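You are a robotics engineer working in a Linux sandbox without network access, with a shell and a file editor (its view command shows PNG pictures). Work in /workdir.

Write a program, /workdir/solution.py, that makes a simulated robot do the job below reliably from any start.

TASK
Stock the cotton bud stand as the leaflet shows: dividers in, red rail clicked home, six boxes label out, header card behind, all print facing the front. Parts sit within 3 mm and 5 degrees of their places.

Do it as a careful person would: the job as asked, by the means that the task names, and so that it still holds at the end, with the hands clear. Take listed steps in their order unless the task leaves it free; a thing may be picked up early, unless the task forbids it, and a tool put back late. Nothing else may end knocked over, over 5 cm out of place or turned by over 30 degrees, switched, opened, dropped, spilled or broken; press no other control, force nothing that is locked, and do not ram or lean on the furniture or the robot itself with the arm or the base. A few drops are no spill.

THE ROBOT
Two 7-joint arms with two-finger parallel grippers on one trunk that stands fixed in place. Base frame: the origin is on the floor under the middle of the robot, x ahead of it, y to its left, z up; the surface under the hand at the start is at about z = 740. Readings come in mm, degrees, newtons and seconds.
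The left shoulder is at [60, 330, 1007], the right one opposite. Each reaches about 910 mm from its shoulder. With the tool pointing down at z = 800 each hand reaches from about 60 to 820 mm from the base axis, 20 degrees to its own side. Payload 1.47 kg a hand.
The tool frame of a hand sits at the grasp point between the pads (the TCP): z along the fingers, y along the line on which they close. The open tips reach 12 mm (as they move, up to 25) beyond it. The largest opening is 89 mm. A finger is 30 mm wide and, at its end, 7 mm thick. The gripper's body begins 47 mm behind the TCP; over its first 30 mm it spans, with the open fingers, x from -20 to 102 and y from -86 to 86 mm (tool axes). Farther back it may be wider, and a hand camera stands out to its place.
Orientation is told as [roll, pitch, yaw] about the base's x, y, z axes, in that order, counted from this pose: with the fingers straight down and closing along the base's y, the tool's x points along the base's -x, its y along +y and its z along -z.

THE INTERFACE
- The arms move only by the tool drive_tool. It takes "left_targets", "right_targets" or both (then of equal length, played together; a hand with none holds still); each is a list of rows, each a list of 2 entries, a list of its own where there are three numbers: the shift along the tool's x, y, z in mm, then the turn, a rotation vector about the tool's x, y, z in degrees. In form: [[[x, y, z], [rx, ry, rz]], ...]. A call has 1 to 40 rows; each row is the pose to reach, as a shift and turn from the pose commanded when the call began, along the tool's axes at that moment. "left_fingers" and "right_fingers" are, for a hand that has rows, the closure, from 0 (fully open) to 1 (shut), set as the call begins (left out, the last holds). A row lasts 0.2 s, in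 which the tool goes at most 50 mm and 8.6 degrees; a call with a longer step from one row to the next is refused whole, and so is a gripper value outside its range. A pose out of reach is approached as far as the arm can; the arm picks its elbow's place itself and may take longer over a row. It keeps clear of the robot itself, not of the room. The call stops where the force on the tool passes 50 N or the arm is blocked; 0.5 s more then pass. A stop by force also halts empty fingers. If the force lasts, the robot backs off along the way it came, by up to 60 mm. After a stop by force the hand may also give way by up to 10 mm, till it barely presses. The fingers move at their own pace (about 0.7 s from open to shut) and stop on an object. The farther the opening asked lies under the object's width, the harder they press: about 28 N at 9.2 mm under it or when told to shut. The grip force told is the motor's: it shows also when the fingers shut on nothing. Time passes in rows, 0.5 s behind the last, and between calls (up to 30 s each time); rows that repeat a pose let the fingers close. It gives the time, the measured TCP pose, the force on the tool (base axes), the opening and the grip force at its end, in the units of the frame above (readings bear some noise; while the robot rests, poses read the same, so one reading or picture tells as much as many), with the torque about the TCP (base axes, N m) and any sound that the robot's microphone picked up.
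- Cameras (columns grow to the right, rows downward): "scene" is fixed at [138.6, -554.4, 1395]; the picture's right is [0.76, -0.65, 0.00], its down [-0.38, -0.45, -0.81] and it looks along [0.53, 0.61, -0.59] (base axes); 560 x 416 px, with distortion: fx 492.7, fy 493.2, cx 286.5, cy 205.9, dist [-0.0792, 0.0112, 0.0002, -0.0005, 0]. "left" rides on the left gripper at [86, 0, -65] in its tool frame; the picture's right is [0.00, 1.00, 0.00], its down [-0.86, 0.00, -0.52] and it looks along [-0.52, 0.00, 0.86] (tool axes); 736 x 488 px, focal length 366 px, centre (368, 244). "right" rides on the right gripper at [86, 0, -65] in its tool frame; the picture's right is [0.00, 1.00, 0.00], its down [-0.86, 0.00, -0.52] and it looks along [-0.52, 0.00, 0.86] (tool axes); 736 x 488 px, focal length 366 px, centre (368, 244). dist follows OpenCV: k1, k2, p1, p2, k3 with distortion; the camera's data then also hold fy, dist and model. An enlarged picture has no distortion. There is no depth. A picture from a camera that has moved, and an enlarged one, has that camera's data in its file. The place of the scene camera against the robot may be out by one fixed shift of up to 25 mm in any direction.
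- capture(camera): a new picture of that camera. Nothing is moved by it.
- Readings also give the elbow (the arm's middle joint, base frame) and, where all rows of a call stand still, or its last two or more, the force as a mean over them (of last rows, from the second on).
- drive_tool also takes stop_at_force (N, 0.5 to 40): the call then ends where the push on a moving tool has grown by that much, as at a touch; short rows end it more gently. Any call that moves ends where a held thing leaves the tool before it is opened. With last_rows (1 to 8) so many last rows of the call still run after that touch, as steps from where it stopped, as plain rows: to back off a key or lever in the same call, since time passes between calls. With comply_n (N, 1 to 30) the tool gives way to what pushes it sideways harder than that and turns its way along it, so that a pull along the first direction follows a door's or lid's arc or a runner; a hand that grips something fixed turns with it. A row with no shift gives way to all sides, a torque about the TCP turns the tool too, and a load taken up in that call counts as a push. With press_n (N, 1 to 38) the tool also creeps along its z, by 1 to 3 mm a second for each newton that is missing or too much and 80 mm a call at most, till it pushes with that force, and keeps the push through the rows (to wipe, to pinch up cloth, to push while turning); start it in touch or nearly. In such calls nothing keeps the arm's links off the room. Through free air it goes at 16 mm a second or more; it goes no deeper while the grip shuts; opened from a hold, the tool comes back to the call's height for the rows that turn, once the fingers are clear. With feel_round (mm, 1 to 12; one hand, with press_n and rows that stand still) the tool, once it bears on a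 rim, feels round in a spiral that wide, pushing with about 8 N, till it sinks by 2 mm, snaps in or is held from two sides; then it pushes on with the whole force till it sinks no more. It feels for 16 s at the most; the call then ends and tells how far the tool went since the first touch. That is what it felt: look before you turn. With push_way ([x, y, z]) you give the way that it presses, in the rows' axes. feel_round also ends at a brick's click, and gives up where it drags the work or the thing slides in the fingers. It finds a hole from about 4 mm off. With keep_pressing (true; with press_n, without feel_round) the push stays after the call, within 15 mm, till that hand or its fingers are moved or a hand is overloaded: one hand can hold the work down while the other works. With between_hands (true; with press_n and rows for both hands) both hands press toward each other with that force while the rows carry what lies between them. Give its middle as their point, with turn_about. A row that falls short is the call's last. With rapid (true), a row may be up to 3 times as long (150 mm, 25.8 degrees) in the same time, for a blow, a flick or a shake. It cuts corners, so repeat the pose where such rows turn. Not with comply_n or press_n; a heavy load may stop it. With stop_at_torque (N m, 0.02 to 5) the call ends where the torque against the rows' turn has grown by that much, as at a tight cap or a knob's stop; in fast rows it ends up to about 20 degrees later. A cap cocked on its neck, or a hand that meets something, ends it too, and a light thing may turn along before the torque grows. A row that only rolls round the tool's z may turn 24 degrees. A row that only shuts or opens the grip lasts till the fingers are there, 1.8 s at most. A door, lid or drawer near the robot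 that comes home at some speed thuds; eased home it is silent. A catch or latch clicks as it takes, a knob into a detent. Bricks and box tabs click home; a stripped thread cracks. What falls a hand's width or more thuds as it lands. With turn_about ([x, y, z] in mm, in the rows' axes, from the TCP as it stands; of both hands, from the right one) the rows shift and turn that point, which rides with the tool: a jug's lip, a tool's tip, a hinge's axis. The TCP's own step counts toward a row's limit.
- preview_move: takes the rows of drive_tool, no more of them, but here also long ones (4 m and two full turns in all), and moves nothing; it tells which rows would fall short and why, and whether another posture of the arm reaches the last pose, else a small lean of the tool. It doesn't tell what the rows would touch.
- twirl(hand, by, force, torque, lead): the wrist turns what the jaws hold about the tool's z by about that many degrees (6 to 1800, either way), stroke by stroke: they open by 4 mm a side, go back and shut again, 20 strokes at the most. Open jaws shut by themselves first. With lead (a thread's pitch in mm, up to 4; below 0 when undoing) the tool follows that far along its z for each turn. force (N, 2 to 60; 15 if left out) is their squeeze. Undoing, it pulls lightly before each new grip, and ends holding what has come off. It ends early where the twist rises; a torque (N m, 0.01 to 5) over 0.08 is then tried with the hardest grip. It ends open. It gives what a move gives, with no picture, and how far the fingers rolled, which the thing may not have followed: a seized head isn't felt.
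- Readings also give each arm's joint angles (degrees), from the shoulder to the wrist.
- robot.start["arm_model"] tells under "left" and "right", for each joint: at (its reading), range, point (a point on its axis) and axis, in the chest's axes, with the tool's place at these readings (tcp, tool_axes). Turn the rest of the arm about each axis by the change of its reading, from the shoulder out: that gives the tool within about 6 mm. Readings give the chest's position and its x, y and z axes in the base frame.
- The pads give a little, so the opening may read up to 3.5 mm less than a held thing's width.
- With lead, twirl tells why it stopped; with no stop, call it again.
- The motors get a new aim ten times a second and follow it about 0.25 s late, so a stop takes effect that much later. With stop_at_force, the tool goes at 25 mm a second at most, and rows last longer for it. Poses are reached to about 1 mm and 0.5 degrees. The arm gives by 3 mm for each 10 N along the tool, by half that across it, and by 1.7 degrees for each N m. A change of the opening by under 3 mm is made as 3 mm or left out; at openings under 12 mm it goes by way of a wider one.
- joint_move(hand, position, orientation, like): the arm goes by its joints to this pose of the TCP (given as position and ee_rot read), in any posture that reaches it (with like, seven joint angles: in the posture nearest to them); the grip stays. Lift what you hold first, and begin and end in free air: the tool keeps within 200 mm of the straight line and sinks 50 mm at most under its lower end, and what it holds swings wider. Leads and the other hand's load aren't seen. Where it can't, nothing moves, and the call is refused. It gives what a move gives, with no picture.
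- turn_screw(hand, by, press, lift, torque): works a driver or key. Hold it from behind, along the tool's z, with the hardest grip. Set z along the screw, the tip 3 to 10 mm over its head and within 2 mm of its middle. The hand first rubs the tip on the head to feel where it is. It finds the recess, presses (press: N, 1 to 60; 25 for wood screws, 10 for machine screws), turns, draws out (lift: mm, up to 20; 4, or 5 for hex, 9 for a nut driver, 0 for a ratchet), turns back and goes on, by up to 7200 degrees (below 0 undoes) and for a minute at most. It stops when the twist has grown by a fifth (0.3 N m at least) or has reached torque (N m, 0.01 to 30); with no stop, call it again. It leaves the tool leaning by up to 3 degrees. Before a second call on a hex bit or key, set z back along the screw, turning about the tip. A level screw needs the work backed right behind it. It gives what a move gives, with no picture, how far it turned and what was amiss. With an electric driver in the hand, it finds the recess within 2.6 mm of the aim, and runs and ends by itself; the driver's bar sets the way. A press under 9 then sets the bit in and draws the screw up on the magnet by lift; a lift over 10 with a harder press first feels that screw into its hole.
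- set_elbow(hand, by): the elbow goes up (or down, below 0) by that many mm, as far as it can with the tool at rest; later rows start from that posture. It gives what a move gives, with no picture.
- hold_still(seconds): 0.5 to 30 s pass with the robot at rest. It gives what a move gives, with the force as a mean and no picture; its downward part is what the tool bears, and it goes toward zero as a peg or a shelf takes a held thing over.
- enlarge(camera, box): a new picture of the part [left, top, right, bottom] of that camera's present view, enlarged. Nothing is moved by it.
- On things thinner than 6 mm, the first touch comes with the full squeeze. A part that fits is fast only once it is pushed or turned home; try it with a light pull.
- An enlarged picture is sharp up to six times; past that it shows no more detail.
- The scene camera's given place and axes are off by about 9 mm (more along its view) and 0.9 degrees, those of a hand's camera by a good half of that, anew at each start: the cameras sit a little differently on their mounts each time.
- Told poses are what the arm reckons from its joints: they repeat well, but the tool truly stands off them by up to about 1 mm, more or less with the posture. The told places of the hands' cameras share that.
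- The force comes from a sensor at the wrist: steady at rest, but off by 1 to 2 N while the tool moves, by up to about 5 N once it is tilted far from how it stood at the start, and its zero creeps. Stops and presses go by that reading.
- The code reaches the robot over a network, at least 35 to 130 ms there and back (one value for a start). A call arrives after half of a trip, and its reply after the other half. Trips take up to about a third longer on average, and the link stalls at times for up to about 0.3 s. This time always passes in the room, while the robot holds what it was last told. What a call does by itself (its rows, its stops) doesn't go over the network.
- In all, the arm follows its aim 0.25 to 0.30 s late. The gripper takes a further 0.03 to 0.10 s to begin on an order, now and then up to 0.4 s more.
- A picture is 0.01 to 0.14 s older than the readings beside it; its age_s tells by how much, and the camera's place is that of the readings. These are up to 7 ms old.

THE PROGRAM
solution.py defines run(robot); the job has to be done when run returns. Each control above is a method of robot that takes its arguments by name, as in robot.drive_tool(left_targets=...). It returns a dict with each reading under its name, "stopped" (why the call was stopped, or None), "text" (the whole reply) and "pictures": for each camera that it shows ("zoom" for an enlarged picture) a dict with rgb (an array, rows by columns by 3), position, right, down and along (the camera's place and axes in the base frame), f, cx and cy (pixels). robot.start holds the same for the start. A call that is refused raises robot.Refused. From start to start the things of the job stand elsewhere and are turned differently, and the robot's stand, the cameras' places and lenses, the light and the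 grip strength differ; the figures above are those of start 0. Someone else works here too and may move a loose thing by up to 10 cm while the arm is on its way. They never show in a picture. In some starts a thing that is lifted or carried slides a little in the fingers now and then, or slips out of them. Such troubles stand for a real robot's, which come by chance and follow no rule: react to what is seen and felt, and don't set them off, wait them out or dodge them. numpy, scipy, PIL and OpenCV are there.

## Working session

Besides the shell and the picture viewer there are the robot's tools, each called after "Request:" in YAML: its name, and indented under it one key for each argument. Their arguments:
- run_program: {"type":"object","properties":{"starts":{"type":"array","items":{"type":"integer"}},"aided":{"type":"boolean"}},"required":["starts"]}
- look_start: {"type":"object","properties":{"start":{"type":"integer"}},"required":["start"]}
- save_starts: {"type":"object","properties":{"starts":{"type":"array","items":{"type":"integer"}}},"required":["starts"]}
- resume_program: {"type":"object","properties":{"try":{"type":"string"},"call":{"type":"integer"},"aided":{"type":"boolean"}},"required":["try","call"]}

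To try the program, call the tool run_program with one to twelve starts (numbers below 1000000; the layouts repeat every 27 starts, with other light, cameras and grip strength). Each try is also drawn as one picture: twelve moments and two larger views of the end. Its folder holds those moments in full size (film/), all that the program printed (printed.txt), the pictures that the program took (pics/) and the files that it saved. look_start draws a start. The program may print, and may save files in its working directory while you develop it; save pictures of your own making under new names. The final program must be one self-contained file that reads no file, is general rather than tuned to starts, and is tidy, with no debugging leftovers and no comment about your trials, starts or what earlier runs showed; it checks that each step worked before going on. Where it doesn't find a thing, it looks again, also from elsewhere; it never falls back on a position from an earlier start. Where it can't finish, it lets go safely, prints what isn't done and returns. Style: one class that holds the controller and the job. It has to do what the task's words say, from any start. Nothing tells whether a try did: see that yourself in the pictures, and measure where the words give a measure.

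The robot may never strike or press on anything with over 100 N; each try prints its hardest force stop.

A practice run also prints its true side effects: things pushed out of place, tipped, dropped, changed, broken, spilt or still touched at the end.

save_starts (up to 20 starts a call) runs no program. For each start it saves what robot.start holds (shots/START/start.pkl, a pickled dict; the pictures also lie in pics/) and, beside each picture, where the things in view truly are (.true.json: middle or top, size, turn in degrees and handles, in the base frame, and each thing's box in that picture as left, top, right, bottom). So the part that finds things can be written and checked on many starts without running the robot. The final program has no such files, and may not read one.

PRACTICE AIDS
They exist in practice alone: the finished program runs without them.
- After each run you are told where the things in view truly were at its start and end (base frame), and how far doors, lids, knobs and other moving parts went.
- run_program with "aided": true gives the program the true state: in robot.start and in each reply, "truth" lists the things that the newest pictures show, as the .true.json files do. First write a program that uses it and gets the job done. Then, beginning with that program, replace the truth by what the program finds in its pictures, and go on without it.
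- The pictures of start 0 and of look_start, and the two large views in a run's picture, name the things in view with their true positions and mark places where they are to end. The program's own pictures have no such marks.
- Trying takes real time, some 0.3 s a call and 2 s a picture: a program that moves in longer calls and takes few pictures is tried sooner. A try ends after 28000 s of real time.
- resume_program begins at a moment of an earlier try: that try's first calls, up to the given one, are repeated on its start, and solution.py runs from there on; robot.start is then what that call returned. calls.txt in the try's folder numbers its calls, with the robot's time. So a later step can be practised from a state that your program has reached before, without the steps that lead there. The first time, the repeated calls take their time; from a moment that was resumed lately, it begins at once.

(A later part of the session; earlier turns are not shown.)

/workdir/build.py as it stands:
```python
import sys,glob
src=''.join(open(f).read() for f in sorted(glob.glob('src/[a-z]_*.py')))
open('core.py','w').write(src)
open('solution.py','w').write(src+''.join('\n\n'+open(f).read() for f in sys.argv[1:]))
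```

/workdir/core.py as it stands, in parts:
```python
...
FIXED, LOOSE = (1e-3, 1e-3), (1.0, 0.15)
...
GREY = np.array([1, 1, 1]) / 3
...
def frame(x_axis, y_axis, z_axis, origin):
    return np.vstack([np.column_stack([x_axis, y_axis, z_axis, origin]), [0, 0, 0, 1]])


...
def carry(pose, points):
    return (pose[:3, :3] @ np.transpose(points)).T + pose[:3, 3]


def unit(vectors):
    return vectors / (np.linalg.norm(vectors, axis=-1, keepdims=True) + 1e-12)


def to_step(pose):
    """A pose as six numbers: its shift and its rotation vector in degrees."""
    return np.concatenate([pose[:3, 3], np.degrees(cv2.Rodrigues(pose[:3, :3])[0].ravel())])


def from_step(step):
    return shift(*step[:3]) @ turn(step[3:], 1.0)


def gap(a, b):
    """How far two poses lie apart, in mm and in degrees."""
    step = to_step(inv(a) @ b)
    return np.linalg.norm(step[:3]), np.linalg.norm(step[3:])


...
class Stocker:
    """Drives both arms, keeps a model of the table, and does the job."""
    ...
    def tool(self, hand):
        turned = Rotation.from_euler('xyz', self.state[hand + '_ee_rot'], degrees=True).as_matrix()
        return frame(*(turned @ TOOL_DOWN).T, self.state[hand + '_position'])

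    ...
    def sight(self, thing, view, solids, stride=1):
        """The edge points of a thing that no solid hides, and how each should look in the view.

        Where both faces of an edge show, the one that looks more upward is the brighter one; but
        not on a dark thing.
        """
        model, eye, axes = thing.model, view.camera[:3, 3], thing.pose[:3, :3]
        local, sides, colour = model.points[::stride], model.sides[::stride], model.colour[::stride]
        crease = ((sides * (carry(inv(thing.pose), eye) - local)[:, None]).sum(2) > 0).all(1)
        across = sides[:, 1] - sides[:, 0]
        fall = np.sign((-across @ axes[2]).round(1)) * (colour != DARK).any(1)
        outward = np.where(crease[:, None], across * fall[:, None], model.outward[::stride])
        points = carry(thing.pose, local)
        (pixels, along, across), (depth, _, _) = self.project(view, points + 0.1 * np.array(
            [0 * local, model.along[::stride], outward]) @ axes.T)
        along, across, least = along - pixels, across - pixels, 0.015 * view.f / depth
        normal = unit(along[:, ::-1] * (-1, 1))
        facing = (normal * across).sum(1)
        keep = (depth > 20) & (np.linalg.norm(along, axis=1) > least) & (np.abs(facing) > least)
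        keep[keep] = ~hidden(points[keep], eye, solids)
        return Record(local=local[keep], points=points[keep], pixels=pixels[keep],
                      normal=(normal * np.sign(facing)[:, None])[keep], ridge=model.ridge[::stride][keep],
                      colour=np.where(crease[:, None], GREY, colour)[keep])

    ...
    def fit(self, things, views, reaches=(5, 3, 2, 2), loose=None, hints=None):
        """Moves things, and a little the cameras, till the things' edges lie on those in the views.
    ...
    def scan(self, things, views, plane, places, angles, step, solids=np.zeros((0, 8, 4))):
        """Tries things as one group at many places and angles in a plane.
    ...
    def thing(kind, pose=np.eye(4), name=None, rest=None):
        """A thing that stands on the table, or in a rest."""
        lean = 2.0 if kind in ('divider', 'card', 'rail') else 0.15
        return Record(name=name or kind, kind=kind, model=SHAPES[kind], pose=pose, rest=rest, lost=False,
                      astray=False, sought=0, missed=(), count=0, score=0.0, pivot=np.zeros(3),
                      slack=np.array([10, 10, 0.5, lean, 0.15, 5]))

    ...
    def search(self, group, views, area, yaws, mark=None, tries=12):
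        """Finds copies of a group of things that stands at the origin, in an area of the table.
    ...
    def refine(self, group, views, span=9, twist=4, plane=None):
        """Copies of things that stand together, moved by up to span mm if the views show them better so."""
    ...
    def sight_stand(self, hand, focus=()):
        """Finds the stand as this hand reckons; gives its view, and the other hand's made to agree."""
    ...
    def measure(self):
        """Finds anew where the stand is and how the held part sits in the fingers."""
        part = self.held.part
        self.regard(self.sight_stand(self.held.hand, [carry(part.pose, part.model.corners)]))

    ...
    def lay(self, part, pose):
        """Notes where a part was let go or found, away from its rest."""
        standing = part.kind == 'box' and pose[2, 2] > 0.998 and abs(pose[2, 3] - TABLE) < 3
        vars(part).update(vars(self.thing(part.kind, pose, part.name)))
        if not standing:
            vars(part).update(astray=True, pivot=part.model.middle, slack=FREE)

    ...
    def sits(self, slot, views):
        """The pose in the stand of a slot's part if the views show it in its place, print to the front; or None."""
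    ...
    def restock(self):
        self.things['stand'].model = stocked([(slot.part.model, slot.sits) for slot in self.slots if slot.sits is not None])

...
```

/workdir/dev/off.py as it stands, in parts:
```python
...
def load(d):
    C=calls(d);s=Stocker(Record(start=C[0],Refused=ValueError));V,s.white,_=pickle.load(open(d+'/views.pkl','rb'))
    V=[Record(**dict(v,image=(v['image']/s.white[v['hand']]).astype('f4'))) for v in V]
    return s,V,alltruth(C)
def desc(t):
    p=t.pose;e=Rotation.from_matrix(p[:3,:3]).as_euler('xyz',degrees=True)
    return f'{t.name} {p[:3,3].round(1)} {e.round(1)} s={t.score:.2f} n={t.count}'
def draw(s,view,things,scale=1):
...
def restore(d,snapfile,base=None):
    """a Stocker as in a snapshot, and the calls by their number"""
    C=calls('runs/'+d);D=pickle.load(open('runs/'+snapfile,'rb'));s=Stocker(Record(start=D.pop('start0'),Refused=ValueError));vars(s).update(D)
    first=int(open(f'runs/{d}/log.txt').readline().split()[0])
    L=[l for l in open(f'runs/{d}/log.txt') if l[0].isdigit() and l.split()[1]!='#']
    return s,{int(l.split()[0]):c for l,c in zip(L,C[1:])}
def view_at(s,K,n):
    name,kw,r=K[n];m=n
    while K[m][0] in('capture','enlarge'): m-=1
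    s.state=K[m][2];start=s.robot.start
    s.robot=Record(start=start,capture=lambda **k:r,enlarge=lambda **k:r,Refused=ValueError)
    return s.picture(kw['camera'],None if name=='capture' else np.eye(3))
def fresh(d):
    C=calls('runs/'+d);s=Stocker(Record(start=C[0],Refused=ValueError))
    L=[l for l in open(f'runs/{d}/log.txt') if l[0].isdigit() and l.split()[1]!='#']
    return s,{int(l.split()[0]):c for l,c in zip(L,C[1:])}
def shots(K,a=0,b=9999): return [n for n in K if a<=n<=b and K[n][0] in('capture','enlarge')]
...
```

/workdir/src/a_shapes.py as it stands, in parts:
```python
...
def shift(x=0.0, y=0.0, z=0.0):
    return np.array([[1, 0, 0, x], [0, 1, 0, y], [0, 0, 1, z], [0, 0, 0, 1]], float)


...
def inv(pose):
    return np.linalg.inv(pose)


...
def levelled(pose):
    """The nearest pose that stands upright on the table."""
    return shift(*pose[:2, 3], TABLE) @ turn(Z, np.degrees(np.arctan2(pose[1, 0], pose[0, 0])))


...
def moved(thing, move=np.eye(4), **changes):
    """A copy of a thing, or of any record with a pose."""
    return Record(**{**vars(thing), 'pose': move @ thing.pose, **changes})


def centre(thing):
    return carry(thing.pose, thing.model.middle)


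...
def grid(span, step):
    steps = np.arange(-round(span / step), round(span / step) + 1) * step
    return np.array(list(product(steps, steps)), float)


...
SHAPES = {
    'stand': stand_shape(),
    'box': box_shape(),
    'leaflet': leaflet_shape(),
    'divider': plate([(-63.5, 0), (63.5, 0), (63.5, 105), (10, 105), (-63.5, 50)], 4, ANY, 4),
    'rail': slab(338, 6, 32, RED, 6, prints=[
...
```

View /workdir/o.png

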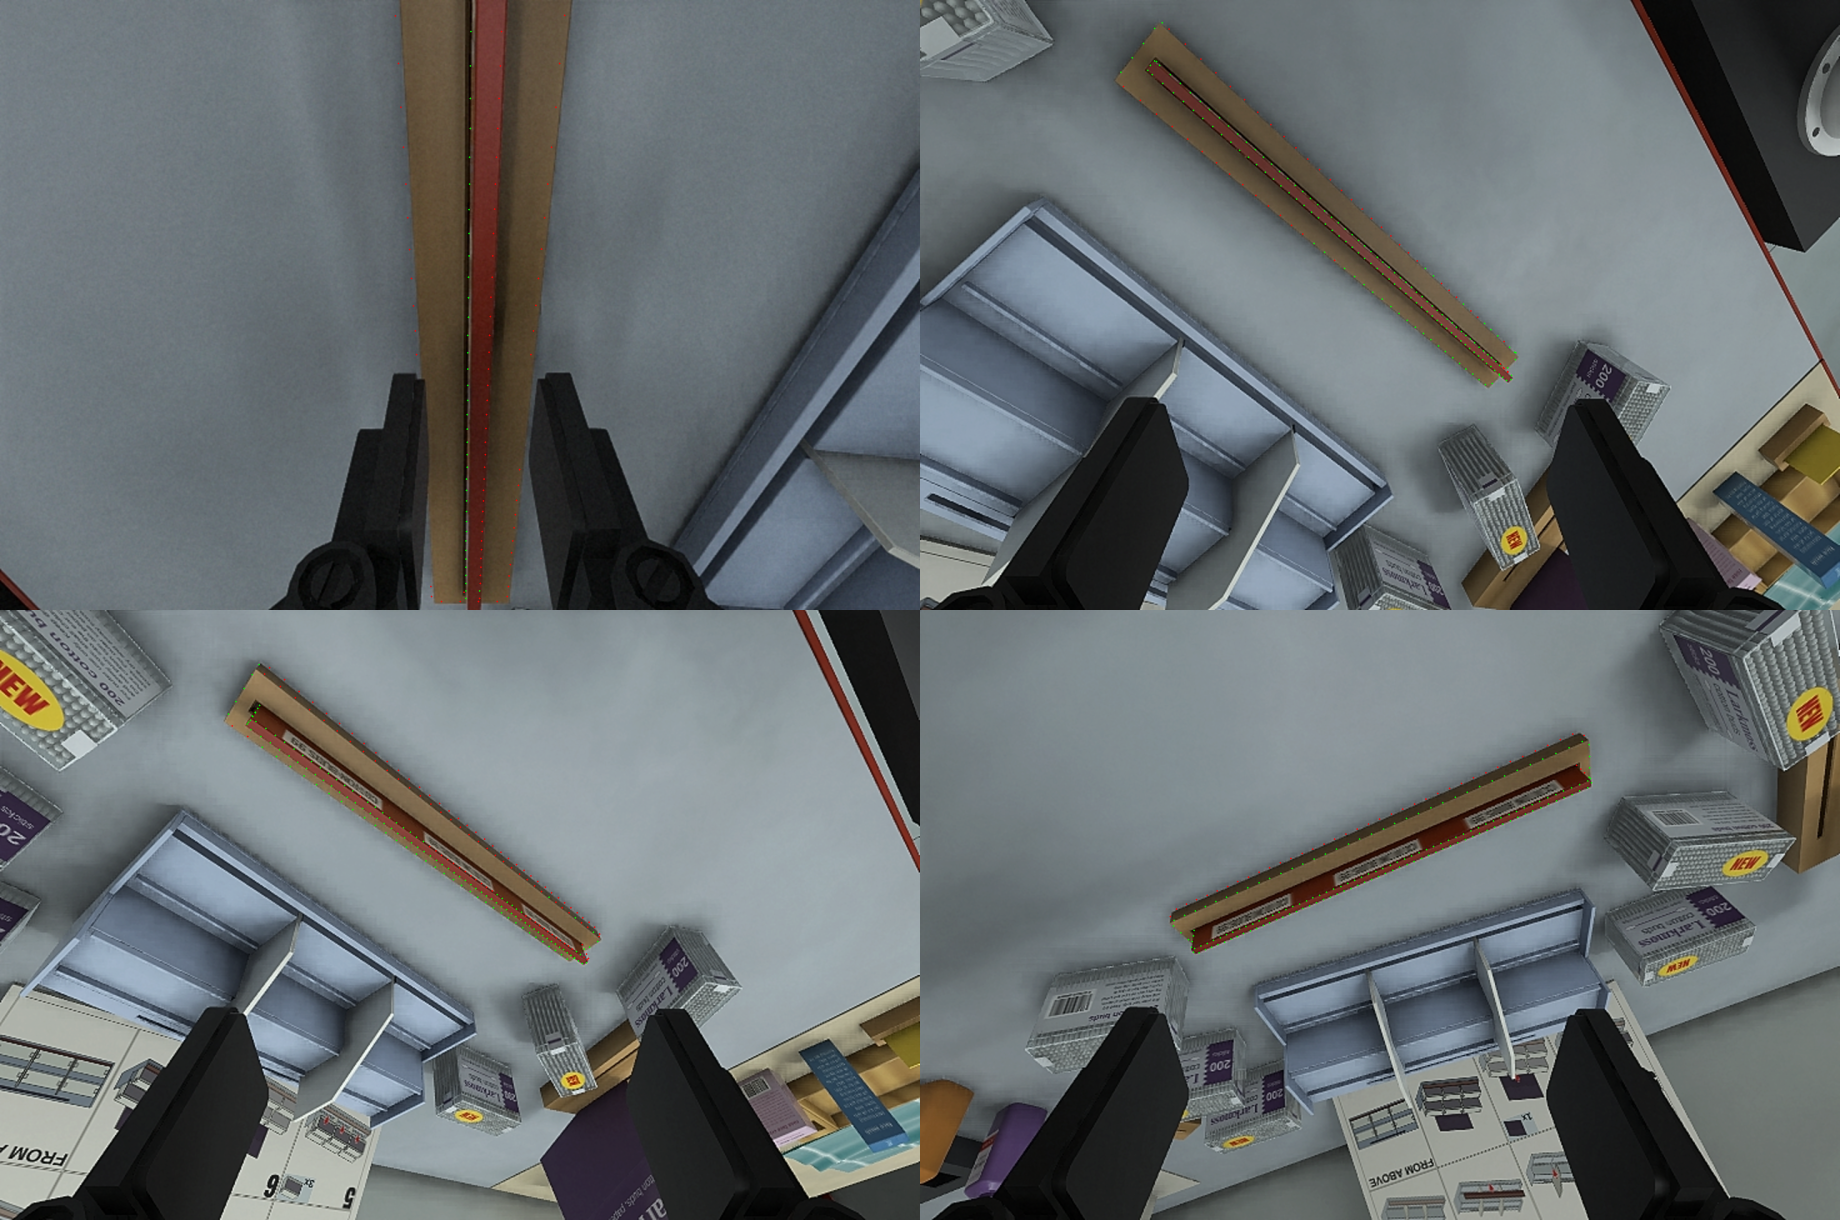

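```bash
cd /workdir && export OMP_NUM_THREADS=1 OPENBLAS_NUM_THREADS=1 && cat > t.py <<'E'
from dev.off import *
import glob
d='034_start64'
s,K=restore(d,f'{d}/snap134.pkl')
for t in s.things.values(): t.model=SHAPES[t.kind] if t.kind!='stand' else t.model
G=s.group(s.things['rail'])
v=view_at(s,K,142)
print([desc(c) for c in s.refine(G,[v])])
V=[view_at(s,K,n) for n in shots(K,143,169)]
base=levelled(G[0].pose);x,y=base[:2,3]
group=[moved(e,inv(base)) for e in G];yaws=np.degrees(np.arctan2(base[1,0],base[0,0]))+np.arange(-30,31,3)
for c in s.search(group,V,((x-150,x+150),(y-150,y+150)),yaws): print([desc(k) for k in c])
for dy in range(-80,81,10):
    g=[moved(e,shift(0.033*dy,dy)) for e in G]
    sc=[s.scan(g,[v],shift(*centre(G[0])),grid(2,2),[0],4)[0][0] for v in V]
    s.fit(g,V,(6,4,3,2,2));print(dy,np.round(sc),[desc(k) for k in g])
E
python t.py; sed -i 's/^RED = .*/RED = np.array([0.8, -1.6, 0.8])/' src/a_shapes.py; python build.py; python t.py
```

```text
['rail [465.3  60.8 745.3] [  1.4  -0.  -91.9] s=0.47 n=73', 'rail rest [465.3  59.6 739.7] [ -0.1  -0.  -91.9] s=0.89 n=40']
['rail [465.3 110.7 744.6] [ -2.5  -0.  -91.9] s=0.76 n=693', 'rail rest [466.5 101.4 739.4] [ -0.    0.  -91.9] s=0.72 n=607']
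['rail [465.8 124.5 744.6] [ -2.5  -0.  -91.9] s=0.75 n=684', 'rail rest [466.9 111.3 739.4] [ -0.    0.  -91.9] s=0.70 n=598']
['rail [461.5 -11.7 744.6] [ -1.9  -0.  -92. ] s=0.69 n=714', 'rail rest [462.9  -6.2 739.4] [ -0.    0.  -91.9] s=0.67 n=605']
['rail [571.1  50.5 744.6] [  -0.5   -0.1 -100.2] s=0.22 n=738', 'rail rest [565.5  55.3 739.6] [ -0.1   0.  -99.8] s=0.11 n=599']
['rail [652.8 136.4 744.5] [ -0.7   0.  -99.5] s=0.23 n=566', 'rail rest [650.1 137.7 739.6] [  -0.1    0.  -103.2] s=0.06 n=89']
['rail [638.1  47.  744.4] [ -0.6   0.  -99.9] s=0.24 n=597', 'rail rest [630.2  46.4 739.6] [  -0.1    0.  -100.7] s=0.03 n=29']
['rail [508.1 210.9 744.9] [  -0.8   -0.1 -113.2] s=0.14 n=504', 'rail rest [506.1 210.9 739.6] [  -0.1    0.  -111.7] s=0.10 n=499']
['rail [627.8 -12.5 744.3] [ -0.6  -0.  -99.9] s=0.21 n=582', 'rail rest [617.6 -10.2 739.6] [  -0.1    0.  -101. ] s=0.02 n=86']
['rail [520.2 206.6 744.9] [  -0.5   -0.  -116.1] s=0.11 n=469', 'rail rest [518.6 202.2 739.5] [  -0.1    0.  -115.9] s=0.11 n=446']
['rail [609.2 198.1 744. ] [ -0.2   0.1 -99.7] s=0.16 n=587', 'rail rest [610.9 197.2 739.6] [ -0.1   0.  -94.7] s=0.05 n=345']
['rail [515.4  66.7 744.9] [  0.   -0.  -73.7] s=0.09 n=724', 'rail rest [511.9  65.1 739.7] [ -0.1   0.1 -75.3] s=0.09 n=597']
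['rail [614.5 -77.5 744.5] [  -0.7   -0.1 -100.8] s=0.17 n=545', 'rail rest [608.7 -78.1 739.6] [ -0.1   0.  -99.8] s=0.01 n=114']
-80 [70. 57. 56. 45. 56. 60.] ['rail [461.2 -20.4 744.6] [ -1.9  -0.  -92. ] s=0.68 n=709', 'rail rest [462.5 -19.1 739.4] [ -0.    0.  -91.9] s=0.63 n=594']
-70 [74. 57. 59. 46. 59. 64.] ['rail [461.5 -11.4 744.6] [ -1.9  -0.  -92. ] s=0.69 n=714', 'rail rest [462.9  -7.2 739.4] [ -0.    0.  -91.9] s=0.66 n=602']
-60 [74. 57. 61. 48. 60. 65.] ['rail [461.7  -2.6 744.6] [ -2.1  -0.  -92. ] s=0.71 n=721', 'rail rest [463.2   2.9 739.4] [ -0.    0.  -91.9] s=0.67 n=616']
-50 [71. 56. 62. 50. 62. 66.] ['rail [462.1   7.8 744.6] [ -2.1  -0.  -91.9] s=0.72 n=725', 'rail rest [463.5  12.1 739.4] [ -0.    0.  -91.9] s=0.68 n=626']
-40 [74. 60. 64. 51. 64. 72.] ['rail [462.3  16.9 744.6] [ -2.2  -0.  -91.9] s=0.74 n=727', 'rail rest [463.8  19.3 739.4] [ -0.    0.  -91.9] s=0.69 n=631']
-30 [71. 59. 66. 53. 65. 71.] ['rail [462.7  27.9 744.6] [ -2.1  -0.  -92. ] s=0.77 n=736', 'rail rest [464.   27.6 739.4] [ -0.    0.  -91.9] s=0.71 n=636']
-20 [70. 59. 66. 55. 68. 74.] ['rail [462.9  33.8 744.6] [ -2.2  -0.  -91.9] s=0.77 n=740', 'rail rest [464.5  41.8 739.4] [ -0.    0.  -91.9] s=0.74 n=633']
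-10 [75. 65. 70. 58. 75. 78.] ['rail [463.4  50.2 744.6] [ -2.3  -0.  -91.9] s=0.81 n=738', 'rail rest [464.8  48.9 739.4] [ -0.    0.  -91.9] s=0.76 n=630']
0 [82. 73. 82. 67. 80. 86.] ['rail [464.6  60.5 744.7] [ -0.6  -0.  -91.9] s=0.88 n=731', 'rail rest [465.1  60.4 739.6] [ -0.    0.  -91.9] s=0.86 n=627']
10 [76. 64. 69. 61. 80. 80.] ['rail [464.1  71.9 744.6] [ -2.3  -0.  -91.9] s=0.82 n=720', 'rail rest [465.5  71.5 739.3] [ -0.    0.  -91.9] s=0.77 n=628']
20 [72. 61. 67. 57. 79. 75.] ['rail [464.6  93.7 744.6] [ -2.7  -0.  -91.9] s=0.78 n=710', 'rail rest [465.7  76.6 739.3] [ -0.    0.  -91.9] s=0.77 n=623']
30 [68. 61. 65. 57. 79. 78.] ['rail [465.  102.1 744.6] [ -2.6  -0.  -91.9] s=0.77 n=698', 'rail rest [466.2  91.8 739.3] [ -0.    0.  -91.9] s=0.73 n=611']
40 [67. 58. 64. 57. 80. 80.] ['rail [465.4 113.9 744.6] [ -2.5  -0.  -91.9] s=0.76 n=690', 'rail rest [466.5 101.4 739.4] [ -0.    0.  -91.9] s=0.72 n=607']
50 [62. 55. 62. 55. 78. 77.] ['rail [465.8 123.6 744.6] [ -2.4  -0.  -91.9] s=0.75 n=685', 'rail rest [466.9 111.3 739.4] [ -0.    0.  -91.9] s=0.71 n=598']
60 [61. 55. 59. 54. 79. 79.] ['rail [466.1 129.7 744.6] [ -2.3  -0.  -91.9] s=0.74 n=673', 'rail rest [467.2 122.3 739.4] [ -0.    0.  -91.9] s=0.70 n=588']
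70 [61. 53. 58. 57. 80. 79.] ['rail [466.4 136.6 744.6] [ -2.1   0.  -91.9] s=0.74 n=667', 'rail rest [467.5 131.7 739.4] [ -0.    0.  -91.9] s=0.68 n=580']
80 [60. 50. 55. 54. 79. 77.] ['rail [466.8 144.4 744.6] [ -1.8   0.  -91.9] s=0.73 n=657', 'rail rest [467.9 141.5 739.4] [ -0.    0.  -91.9] s=0.68 n=568']
['rail [465.4  60.8 745.1] [  0.2  -0.  -91.9] s=0.47 n=73', 'rail rest [465.3  59.6 739.7] [ -0.1  -0.  -91.9] s=0.89 n=40']
['rail [465.4 109.5 744.6] [ -2.2  -0.  -91.9] s=0.76 n=693', 'rail rest [466.5 101.4 739.4] [ -0.    0.  -91.9] s=0.72 n=607']
['rail [465.9 123.6 744.6] [ -2.2  -0.  -91.9] s=0.74 n=685', 'rail rest [466.8 111.2 739.4] [ -0.    0.  -91.9] s=0.70 n=598']
['rail [462.    1.8 744.6] [ -1.9  -0.  -91.9] s=0.70 n=723', 'rail rest [463.2   3.1 739.4] [ -0.    0.  -91.9] s=0.67 n=616']
['rail [593.3 110.2 743.2] [  0.1   0.1 -99.7] s=0.47 n=699', 'rail rest [590.5 110.4 739.6] [  -0.1    0.  -101.3] s=0.02 n=468']
['rail [568.8  36.4 744.6] [  -0.2   -0.1 -100.2] s=0.32 n=729', 'rail rest [561.8  34.4 739.6] [ -0.1   0.  -99.8] s=0.11 n=604']
['rail [701.9 187.8 744.9] [ -0.7  -0.  -85.7] s=0.16 n=68', 'rail rest [705.5 190.7 739.6] [ -0.1   0.  -84.8] s=0.15 n=104']
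['rail [638.1  47.  744.4] [ -0.6   0.  -99.9] s=0.24 n=597', 'rail rest [630.2  46.4 739.6] [  -0.1    0.  -100.7] s=0.06 n=29']
['rail [652.8 136.4 744.5] [ -0.7   0.  -99.5] s=0.24 n=565', 'rail rest [650.2 137.6 739.6] [  -0.1    0.  -103.2] s=0.06 n=89']
['rail [627.  -15.6 744.4] [ -0.7  -0.  -99.9] s=0.21 n=593', 'rail rest [617.5 -10.2 739.6] [  -0.1    0.  -101. ] s=0.02 n=85']
['rail [520.7 207.9 744.9] [  -0.7   -0.  -116.2] s=0.10 n=469', 'rail rest [518.5 202.2 739.5] [  -0.1    0.  -115.9] s=0.11 n=444']
['rail [614.4 -78.4 744.5] [  -0.7   -0.1 -100.8] s=0.18 n=545', 'rail rest [608.7 -78.1 739.6] [ -0.1   0.  -99.8] s=0.01 n=114']
['rail [515.5  66.6 744.8] [ -0.   -0.  -73.7] s=0.09 n=724', 'rail rest [511.9  65.1 739.7] [ -0.1   0.1 -75.3] s=0.09 n=596']
-80 [71. 59. 56. 48. 58. 61.] ['rail [461.4 -19.8 744.6] [ -1.6  -0.  -92. ] s=0.67 n=709', 'rail rest [462.5 -18.  739.4] [ -0.    0.  -91.9] s=0.64 n=594']
-70 [76. 60. 59. 49. 61. 66.] ['rail [461.7 -11.3 744.6] [ -1.6  -0.  -92. ] s=0.67 n=714', 'rail rest [462.9  -7.2 739.4] [ -0.    0.  -91.9] s=0.66 n=602']
-60 [76. 60. 61. 50. 62. 67.] ['rail [461.9  -2.2 744.6] [ -1.8  -0.  -92. ] s=0.69 n=721', 'rail rest [463.2   2.9 739.4] [ -0.    0.  -91.9] s=0.67 n=616']
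-50 [73. 59. 61. 52. 64. 68.] ['rail [462.3  10.2 744.6] [ -1.9  -0.  -91.9] s=0.72 n=725', 'rail rest [463.5  12.1 739.4] [ -0.    0.  -91.9] s=0.67 n=627']
-40 [75. 64. 64. 54. 67. 74.] ['rail [462.6  19.2 744.6] [ -2.   -0.  -91.9] s=0.73 n=729', 'rail rest [463.9  22.3 739.4] [ -0.    0.  -91.9] s=0.70 n=633']
-30 [73. 61. 66. 55. 68. 74.] ['rail [462.8  27.6 744.6] [ -2.   -0.  -91.9] s=0.75 n=736', 'rail rest [464.   27.7 739.4] [ -0.    0.  -91.9] s=0.71 n=636']
-20 [72. 63. 66. 58. 70. 76.] ['rail [463.2  40.4 744.6] [ -2.   -0.  -91.9] s=0.77 n=739', 'rail rest [464.5  41.8 739.4] [ -0.    0.  -91.9] s=0.74 n=633']
-10 [77. 67. 70. 61. 78. 81.] ['rail [464.7  60.4 744.6] [ -0.6  -0.  -91.9] s=0.87 n=733', 'rail rest [464.8  49.  739.4] [ -0.    0.  -91.9] s=0.77 n=630']
0 [84. 75. 83. 71. 84. 89.] ['rail [464.7  60.4 744.7] [ -0.5  -0.  -91.9] s=0.87 n=731', 'rail rest [465.1  60.4 739.6] [ -0.    0.  -91.9] s=0.86 n=627']
10 [78. 66. 69. 64. 84. 82.] ['rail [464.3  72.  744.6] [ -2.   -0.  -91.9] s=0.81 n=720', 'rail rest [465.5  71.5 739.3] [ -0.    0.  -91.9] s=0.77 n=628']
20 [73. 63. 67. 62. 82. 78.] ['rail [464.8  91.7 744.6] [ -2.4  -0.  -91.9] s=0.78 n=710', 'rail rest [465.7  76.6 739.3] [ -0.    0.  -91.9] s=0.77 n=622']
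30 [70. 62. 64. 60. 82. 80.] ['rail [465.1 102.5 744.6] [ -2.4  -0.  -91.9] s=0.77 n=699', 'rail rest [466.2  91.8 739.3] [ -0.    0.  -91.9] s=0.73 n=611']
40 [69. 60. 64. 61. 83. 82.] ['rail [465.5 113.5 744.6] [ -2.4  -0.  -91.9] s=0.75 n=691', 'rail rest [466.5 101.4 739.4] [ -0.    0.  -91.9] s=0.72 n=607']
50 [63. 58. 61. 59. 82. 79.] ['rail [465.8 121.8 744.6] [ -2.3  -0.  -91.9] s=0.74 n=685', 'rail rest [466.9 111.3 739.4] [ -0.    0.  -91.9] s=0.70 n=598']
60 [62. 56. 59. 57. 83. 81.] ['rail [466.2 130.  744.6] [ -2.2  -0.  -91.9] s=0.73 n=678', 'rail rest [467.2 122.3 739.4] [ -0.    0.  -91.9] s=0.70 n=588']
70 [62. 54. 58. 60. 83. 81.] ['rail [466.6 136.6 744.6] [ -1.9   0.  -91.9] s=0.73 n=667', 'rail rest [467.5 131.7 739.4] [ -0.    0.  -91.9] s=0.69 n=580']
80 [61. 51. 55. 57. 82. 79.] ['rail [466.9 142.8 744.6] [ -1.6   0.  -91.9] s=0.73 n=658', 'rail rest [467.9 141.2 739.4] [ -0.    0.  -91.9] s=0.67 n=569']
```

```bash
cd /workdir && export OMP_NUM_THREADS=1 OPENBLAS_NUM_THREADS=1 && cat > dev/again.py <<'E'
"""python -m dev.again KINDS WHAT runs... : repeats the logged close looks / measurements / checks with the present code"""
from dev.off import *
import re
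T=r'\[([a-z0-9 ]+?) \[([^]]*)\] \[([^]]*)\] s=([\d.]+) n=(\d+)\]'
def things(line): return [Record(name=m[0],pose=frame(*Rotation.from_euler('xyz',np.array(m[2].split(),float),degrees=True).as_matrix().T,np.array(m[1].split(),float)),score=float(m[3]),count=int(m[4])) for m in re.findall(T,line)]
def load_snap(d,n,start):
    D=pickle.load(open(f'runs/{d}/snap{n}.pkl','rb'));D.pop('start0');s=Stocker(Record(start=start,Refused=ValueError));vars(s).update(D)
    for t in s.things.values(): t.model=SHAPES[t.kind];t.missed=()
    for sl in s.slots:
        if sl.part: sl.part.model=SHAPES[sl.part.kind]
    s.restock();return s
def each(d,kinds,what):
    s0,K=fresh(d);start=s0.robot.start
    sn=sorted(int(f.split('snap')[1][:-4]) for f in glob.glob(f'runs/{d}/snap*.pkl'));hand=tool=None;looked={}
    for line in open(f'runs/{d}/log.txt'):
        w=line.split()
        if len(w)<3 or w[1]!='#': continue
        n=int(w[0])
        if w[2]=='plan':
            hand=re.search(r' (left|right) [\d.]+ ',line).group(1);depth,width=map(float,line.split('[')[0].split()[-2:])
        if w[2] not in('close','measured','check'): continue
        old=things(line);part=old[1] if w[2]=='measured' else old[0]
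        if w[2] not in what or not any(k in part.name for k in kinds): continue
        s=load_snap(d,max(m for m in sn if m<n),start)
        if part.name not in s.things: continue
        p=s.things[part.name]
        if w[2]=='close':
            if gap(p.pose,part.pose)[0]>150: continue
            new=s.refine(s.group(p),[view_at(s,K,n)])[0]
        else:
            if K[n][0]!='enlarge' or K[n-1][0]!='capture': continue
            hand=K[n-1][1]['camera'];V=[view_at(s,K,m) for m in(n-1,n)];feed=list(V);s.picture=lambda *a:feed.pop(0);s.settle=lambda:None
            notes=[];s.note=lambda *a:notes.append(a)
            if w[2]=='measured':
                s.things['stand'].pose=old[0].pose
                step=np.array(line.rsplit('[',1)[1].strip('] \n').split(),float);s.lay(p,part.pose@inv(from_step(step))) if p.astray else None;p.pose=part.pose@inv(from_step(step));p.rest=None
                s.held=Record(hand=hand,part=p,grasp=Record(tool=inv(p.pose)@s.tool(hand),depth=depth,width=width))
                try: s.measure()
                except RuntimeError as e: print('  ',e)
                new=[a for a in notes if a[0]=='measured'][-1][2]
            else:
                slot=next(sl for sl in s.slots if sl.sits is None);slot.part=p;s.lay(p,s.things['stand'].pose@slot.place);s.held=None
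                s.sits(slot,s.sight_stand(hand));new=[a for a in notes if a[0]=='check'][-1][1]
        yield n,w[2],part,new,s
if __name__=='__main__':
    kinds,what=sys.argv[1].split(','),sys.argv[2].split(',')
    for d in sys.argv[3:]:
        d=d.split('/')[-1]
        for n,k,old,new,s in each(d,kinds,what):
            print(d,n,k,old.name,f'{old.score:.2f}/{old.count} -> {new.score:.2f}/{new.count}',to_step(inv(old.pose)@new.pose).round(1),flush=True)
E
cat > t.py <<'E'
from dev.sub import *
sub('c','''        crease = ((sides * (carry(inv(thing.pose), eye) - local)[:, None]).sum(2) > 0).all(1)
        across = sides[:, 1] - sides[:, 0]
''','''        slant = (sides * unit(carry(inv(thing.pose), eye) - local)[:, None]).sum(2).min(1)[:, None]
        crease, across = slant > 0, sides[:, 1] - sides[:, 0]
''')
sub('c','outward = np.where(crease[:, None], across * fall[:, None]','outward = np.where(crease, across * fall[:, None]')
sub('c','colour=np.where(crease[:, None], GREY, colour)[keep])','colour=np.where(crease, GREY * (slant > 0.06), colour)[keep])')
sub('c','''        Where both faces of an edge show, the one that looks more upward is the brighter one; but
        not on a dark thing.''','''        Where both faces of an edge show well, the one that looks more upward is the brighter one;
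        but not on a dark thing.''')
E
python t.py; python build.py; (python -m dev.again rail,divider close runs/034_start{58,60,61,62,63,64} > o1 &  python -m dev.again rail,divider close runs/034_start{68,71,72,73} > o2; wait); cat o1 o2
```

```text
034_start58 52 close right divider 0.93/81 -> 0.93/81 [-0. -0. -0.  0.  0.  0.]
034_start58 105 close left divider 0.95/92 -> 0.95/92 [ 0.1  0.1  0.1 -0.   0.   0. ]
034_start58 142 close rail 0.94/76 -> 0.94/75 [-0.   0.   0.3  0.  -0.   0. ]
034_start60 51 close right divider 0.94/83 -> 0.94/83 [ 0.  0. -0. -0.  0.  0.]
034_start60 105 close left divider 0.84/75 -> 0.93/71 [3.8 0.1 0.5 0.1 0.2 0.1]
034_start60 138 close rail 0.94/85 -> 0.94/83 [ 0.  -0.   0.2 -0.  -0.  -0. ]
034_start61 52 close right divider 0.93/77 -> 0.93/77 [ 0. -0.  0. -0.  0.  0.]
034_start61 107 close left divider 0.94/88 -> 0.94/88 [0.2 0.1 0.4 0.  0.  0. ]
034_start61 143 close rail 0.94/76 -> 0.94/76 [ 0.   0.   0.3 -0.  -0.   0. ]
034_start62 52 close right divider 0.94/83 -> 0.94/83 [-0. -0.  0. -0.  0.  0.]
034_start62 105 close left divider 0.87/84 -> 0.93/81 [ 4.   0.   0.4 -0.1  0.2 -0. ]
034_start62 139 close rail 0.94/85 -> 0.94/85 [-1.5 -0.   0.1  0.   0.1  0.1]
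034_start63 52 close right divider 0.93/79 -> 0.93/79 [-0. -0. -0.  0.  0. -0.]
034_start63 107 close left divider 0.93/85 -> 0.94/83 [ 0.6  0.1  0.3 -0.  -0.1 -0. ]
034_start63 146 close rail 0.94/76 -> 0.94/76 [-0.   0.   0.2  0.1 -0.  -0.1]
034_start64 53 close right divider 0.78/82 -> 0.85/82 [-0.  -0.  -0.1  0.  -0.   0.1]
034_start64 106 close left divider 0.83/73 -> 0.93/69 [ 3.9  0.   0.5  0.   0.2 -0. ]
034_start64 142 close rail 0.47/73 -> 0.91/75 [ 3.   0.1 -0.3 -1.2  0.   0. ]
034_start64 175 close rail 0.47/73 -> 0.89/74 [75.4  0.1  0.4 -0.1  0.   0. ]
034_start64 209 close rail 0.49/76 -> 0.90/77 [-28.8   0.    0.2   0.    0.    0.1]
034_start64 242 close rail 0.67/73 -> 0.73/76 [-44.2  -0.1  -0.4  -0.2  -0.1   0. ]
034_start68 52 close right divider 0.94/75 -> 0.94/75 [-0.  0.  0.  0. -0.  0.]
034_start68 105 close left divider 0.88/83 -> 0.94/79 [ 3.   0.1  0.5 -0.   0.1  0. ]
034_start68 139 close rail 0.94/82 -> 0.94/82 [ 0.   0.   0.3 -0.1 -0.  -0. ]
034_start71 50 close right divider 0.94/102 -> 0.94/102 [ 0.  0.  0. -0. -0. -0.]
034_start71 104 close left divider 0.83/67 -> 0.91/64 [ 3.1  0.   0.5  0.   0.1 -0. ]
034_start71 138 close rail 0.94/72 -> 0.94/72 [ 0.  -0.   0.1  0.   0.   0. ]
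034_start72 52 close right divider 0.93/80 -> 0.93/80 [ 0.  0. -0. -0. -0. -0.]
034_start72 105 close left divider 0.81/80 -> 0.93/75 [ 5.3  0.1  0.4 -0.1  0.2  0. ]
034_start72 142 close rail 0.94/79 -> 0.94/79 [-0.   0.   0.2  0.  -0.   0. ]
034_start73 51 close right divider 0.91/90 -> 0.91/90 [-0.  0. -0.  0. -0.  0.]
034_start73 104 close left divider 0.84/64 -> 0.91/62 [3.4 0.  0.4 0.  0.2 0. ]
034_start73 138 close rail 0.93/69 -> 0.93/69 [-0.  -0.   0.3  0.   0.   0. ]
```

```bash
cd /workdir && export OMP_NUM_THREADS=1 OPENBLAS_NUM_THREADS=1 && cat > t.py <<'E'
from dev.again import *
import core
for n,k,old,new,s in each('034_start61',['card'],['measured']):
    print(n,desc(new))
    if n==417: break
s0,K=fresh('034_start61')
V=[view_at(s,K,m) for m in (416,417)]
st=s.things['stand'];V=s.fit([moved(st)],V,(5,3,2,2),[FIXED,LOOSE])
ims=[]
for dz in (0,-18.7):
    c=moved(new,shift(z=dz));c.slack=np.array([1,.3,1,.2,1,.2]);s.fit([c],V,(5,3,2,2));print(desc(c))
    ims.append(np.hstack([draw(s,v,[c,st][:1],2)[:,::1] for v in V]))
cv2.imwrite('o.png',cv2.resize(np.vstack(ims),None,fx=.65,fy=.65,interpolation=cv2.INTER_AREA))
E
python t.py
```

```text
412 card [727.2 118.5 904.9] [ 12.6  -2.  -88.3] s=0.86 n=109
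417 card [725.2 118.4 831.2] [ -0.   -1.9 -88.1] s=0.85 n=41Traceback (most recent call last):
  File "/workdir/t.py", line 7, in <module>
    V=[view_at(s,K,m) for m in (416,417)]
       ~~~~~~~^^^^^^^
  File "/workdir/dev/off.py", line 41, in view_at
    return s.picture(kw['camera'],None if name=='capture' else np.eye(3))
           ~~~~~~~~~^^^^^^^^^^^^^^^^^^^^^^^^^^^^^^^^^^^^^^^^^^^^^^^^^^^^^
  File "/workdir/dev/again.py", line 32, in <lambda>
    hand=K[n-1][1]['camera'];V=[view_at(s,K,m) for m in(n-1,n)];feed=list(V);s.picture=lambda *a:feed.pop(0);s.settle=lambda:None
                                                                                                 ~~~~~~~~^^^
IndexError: pop from empty list
```

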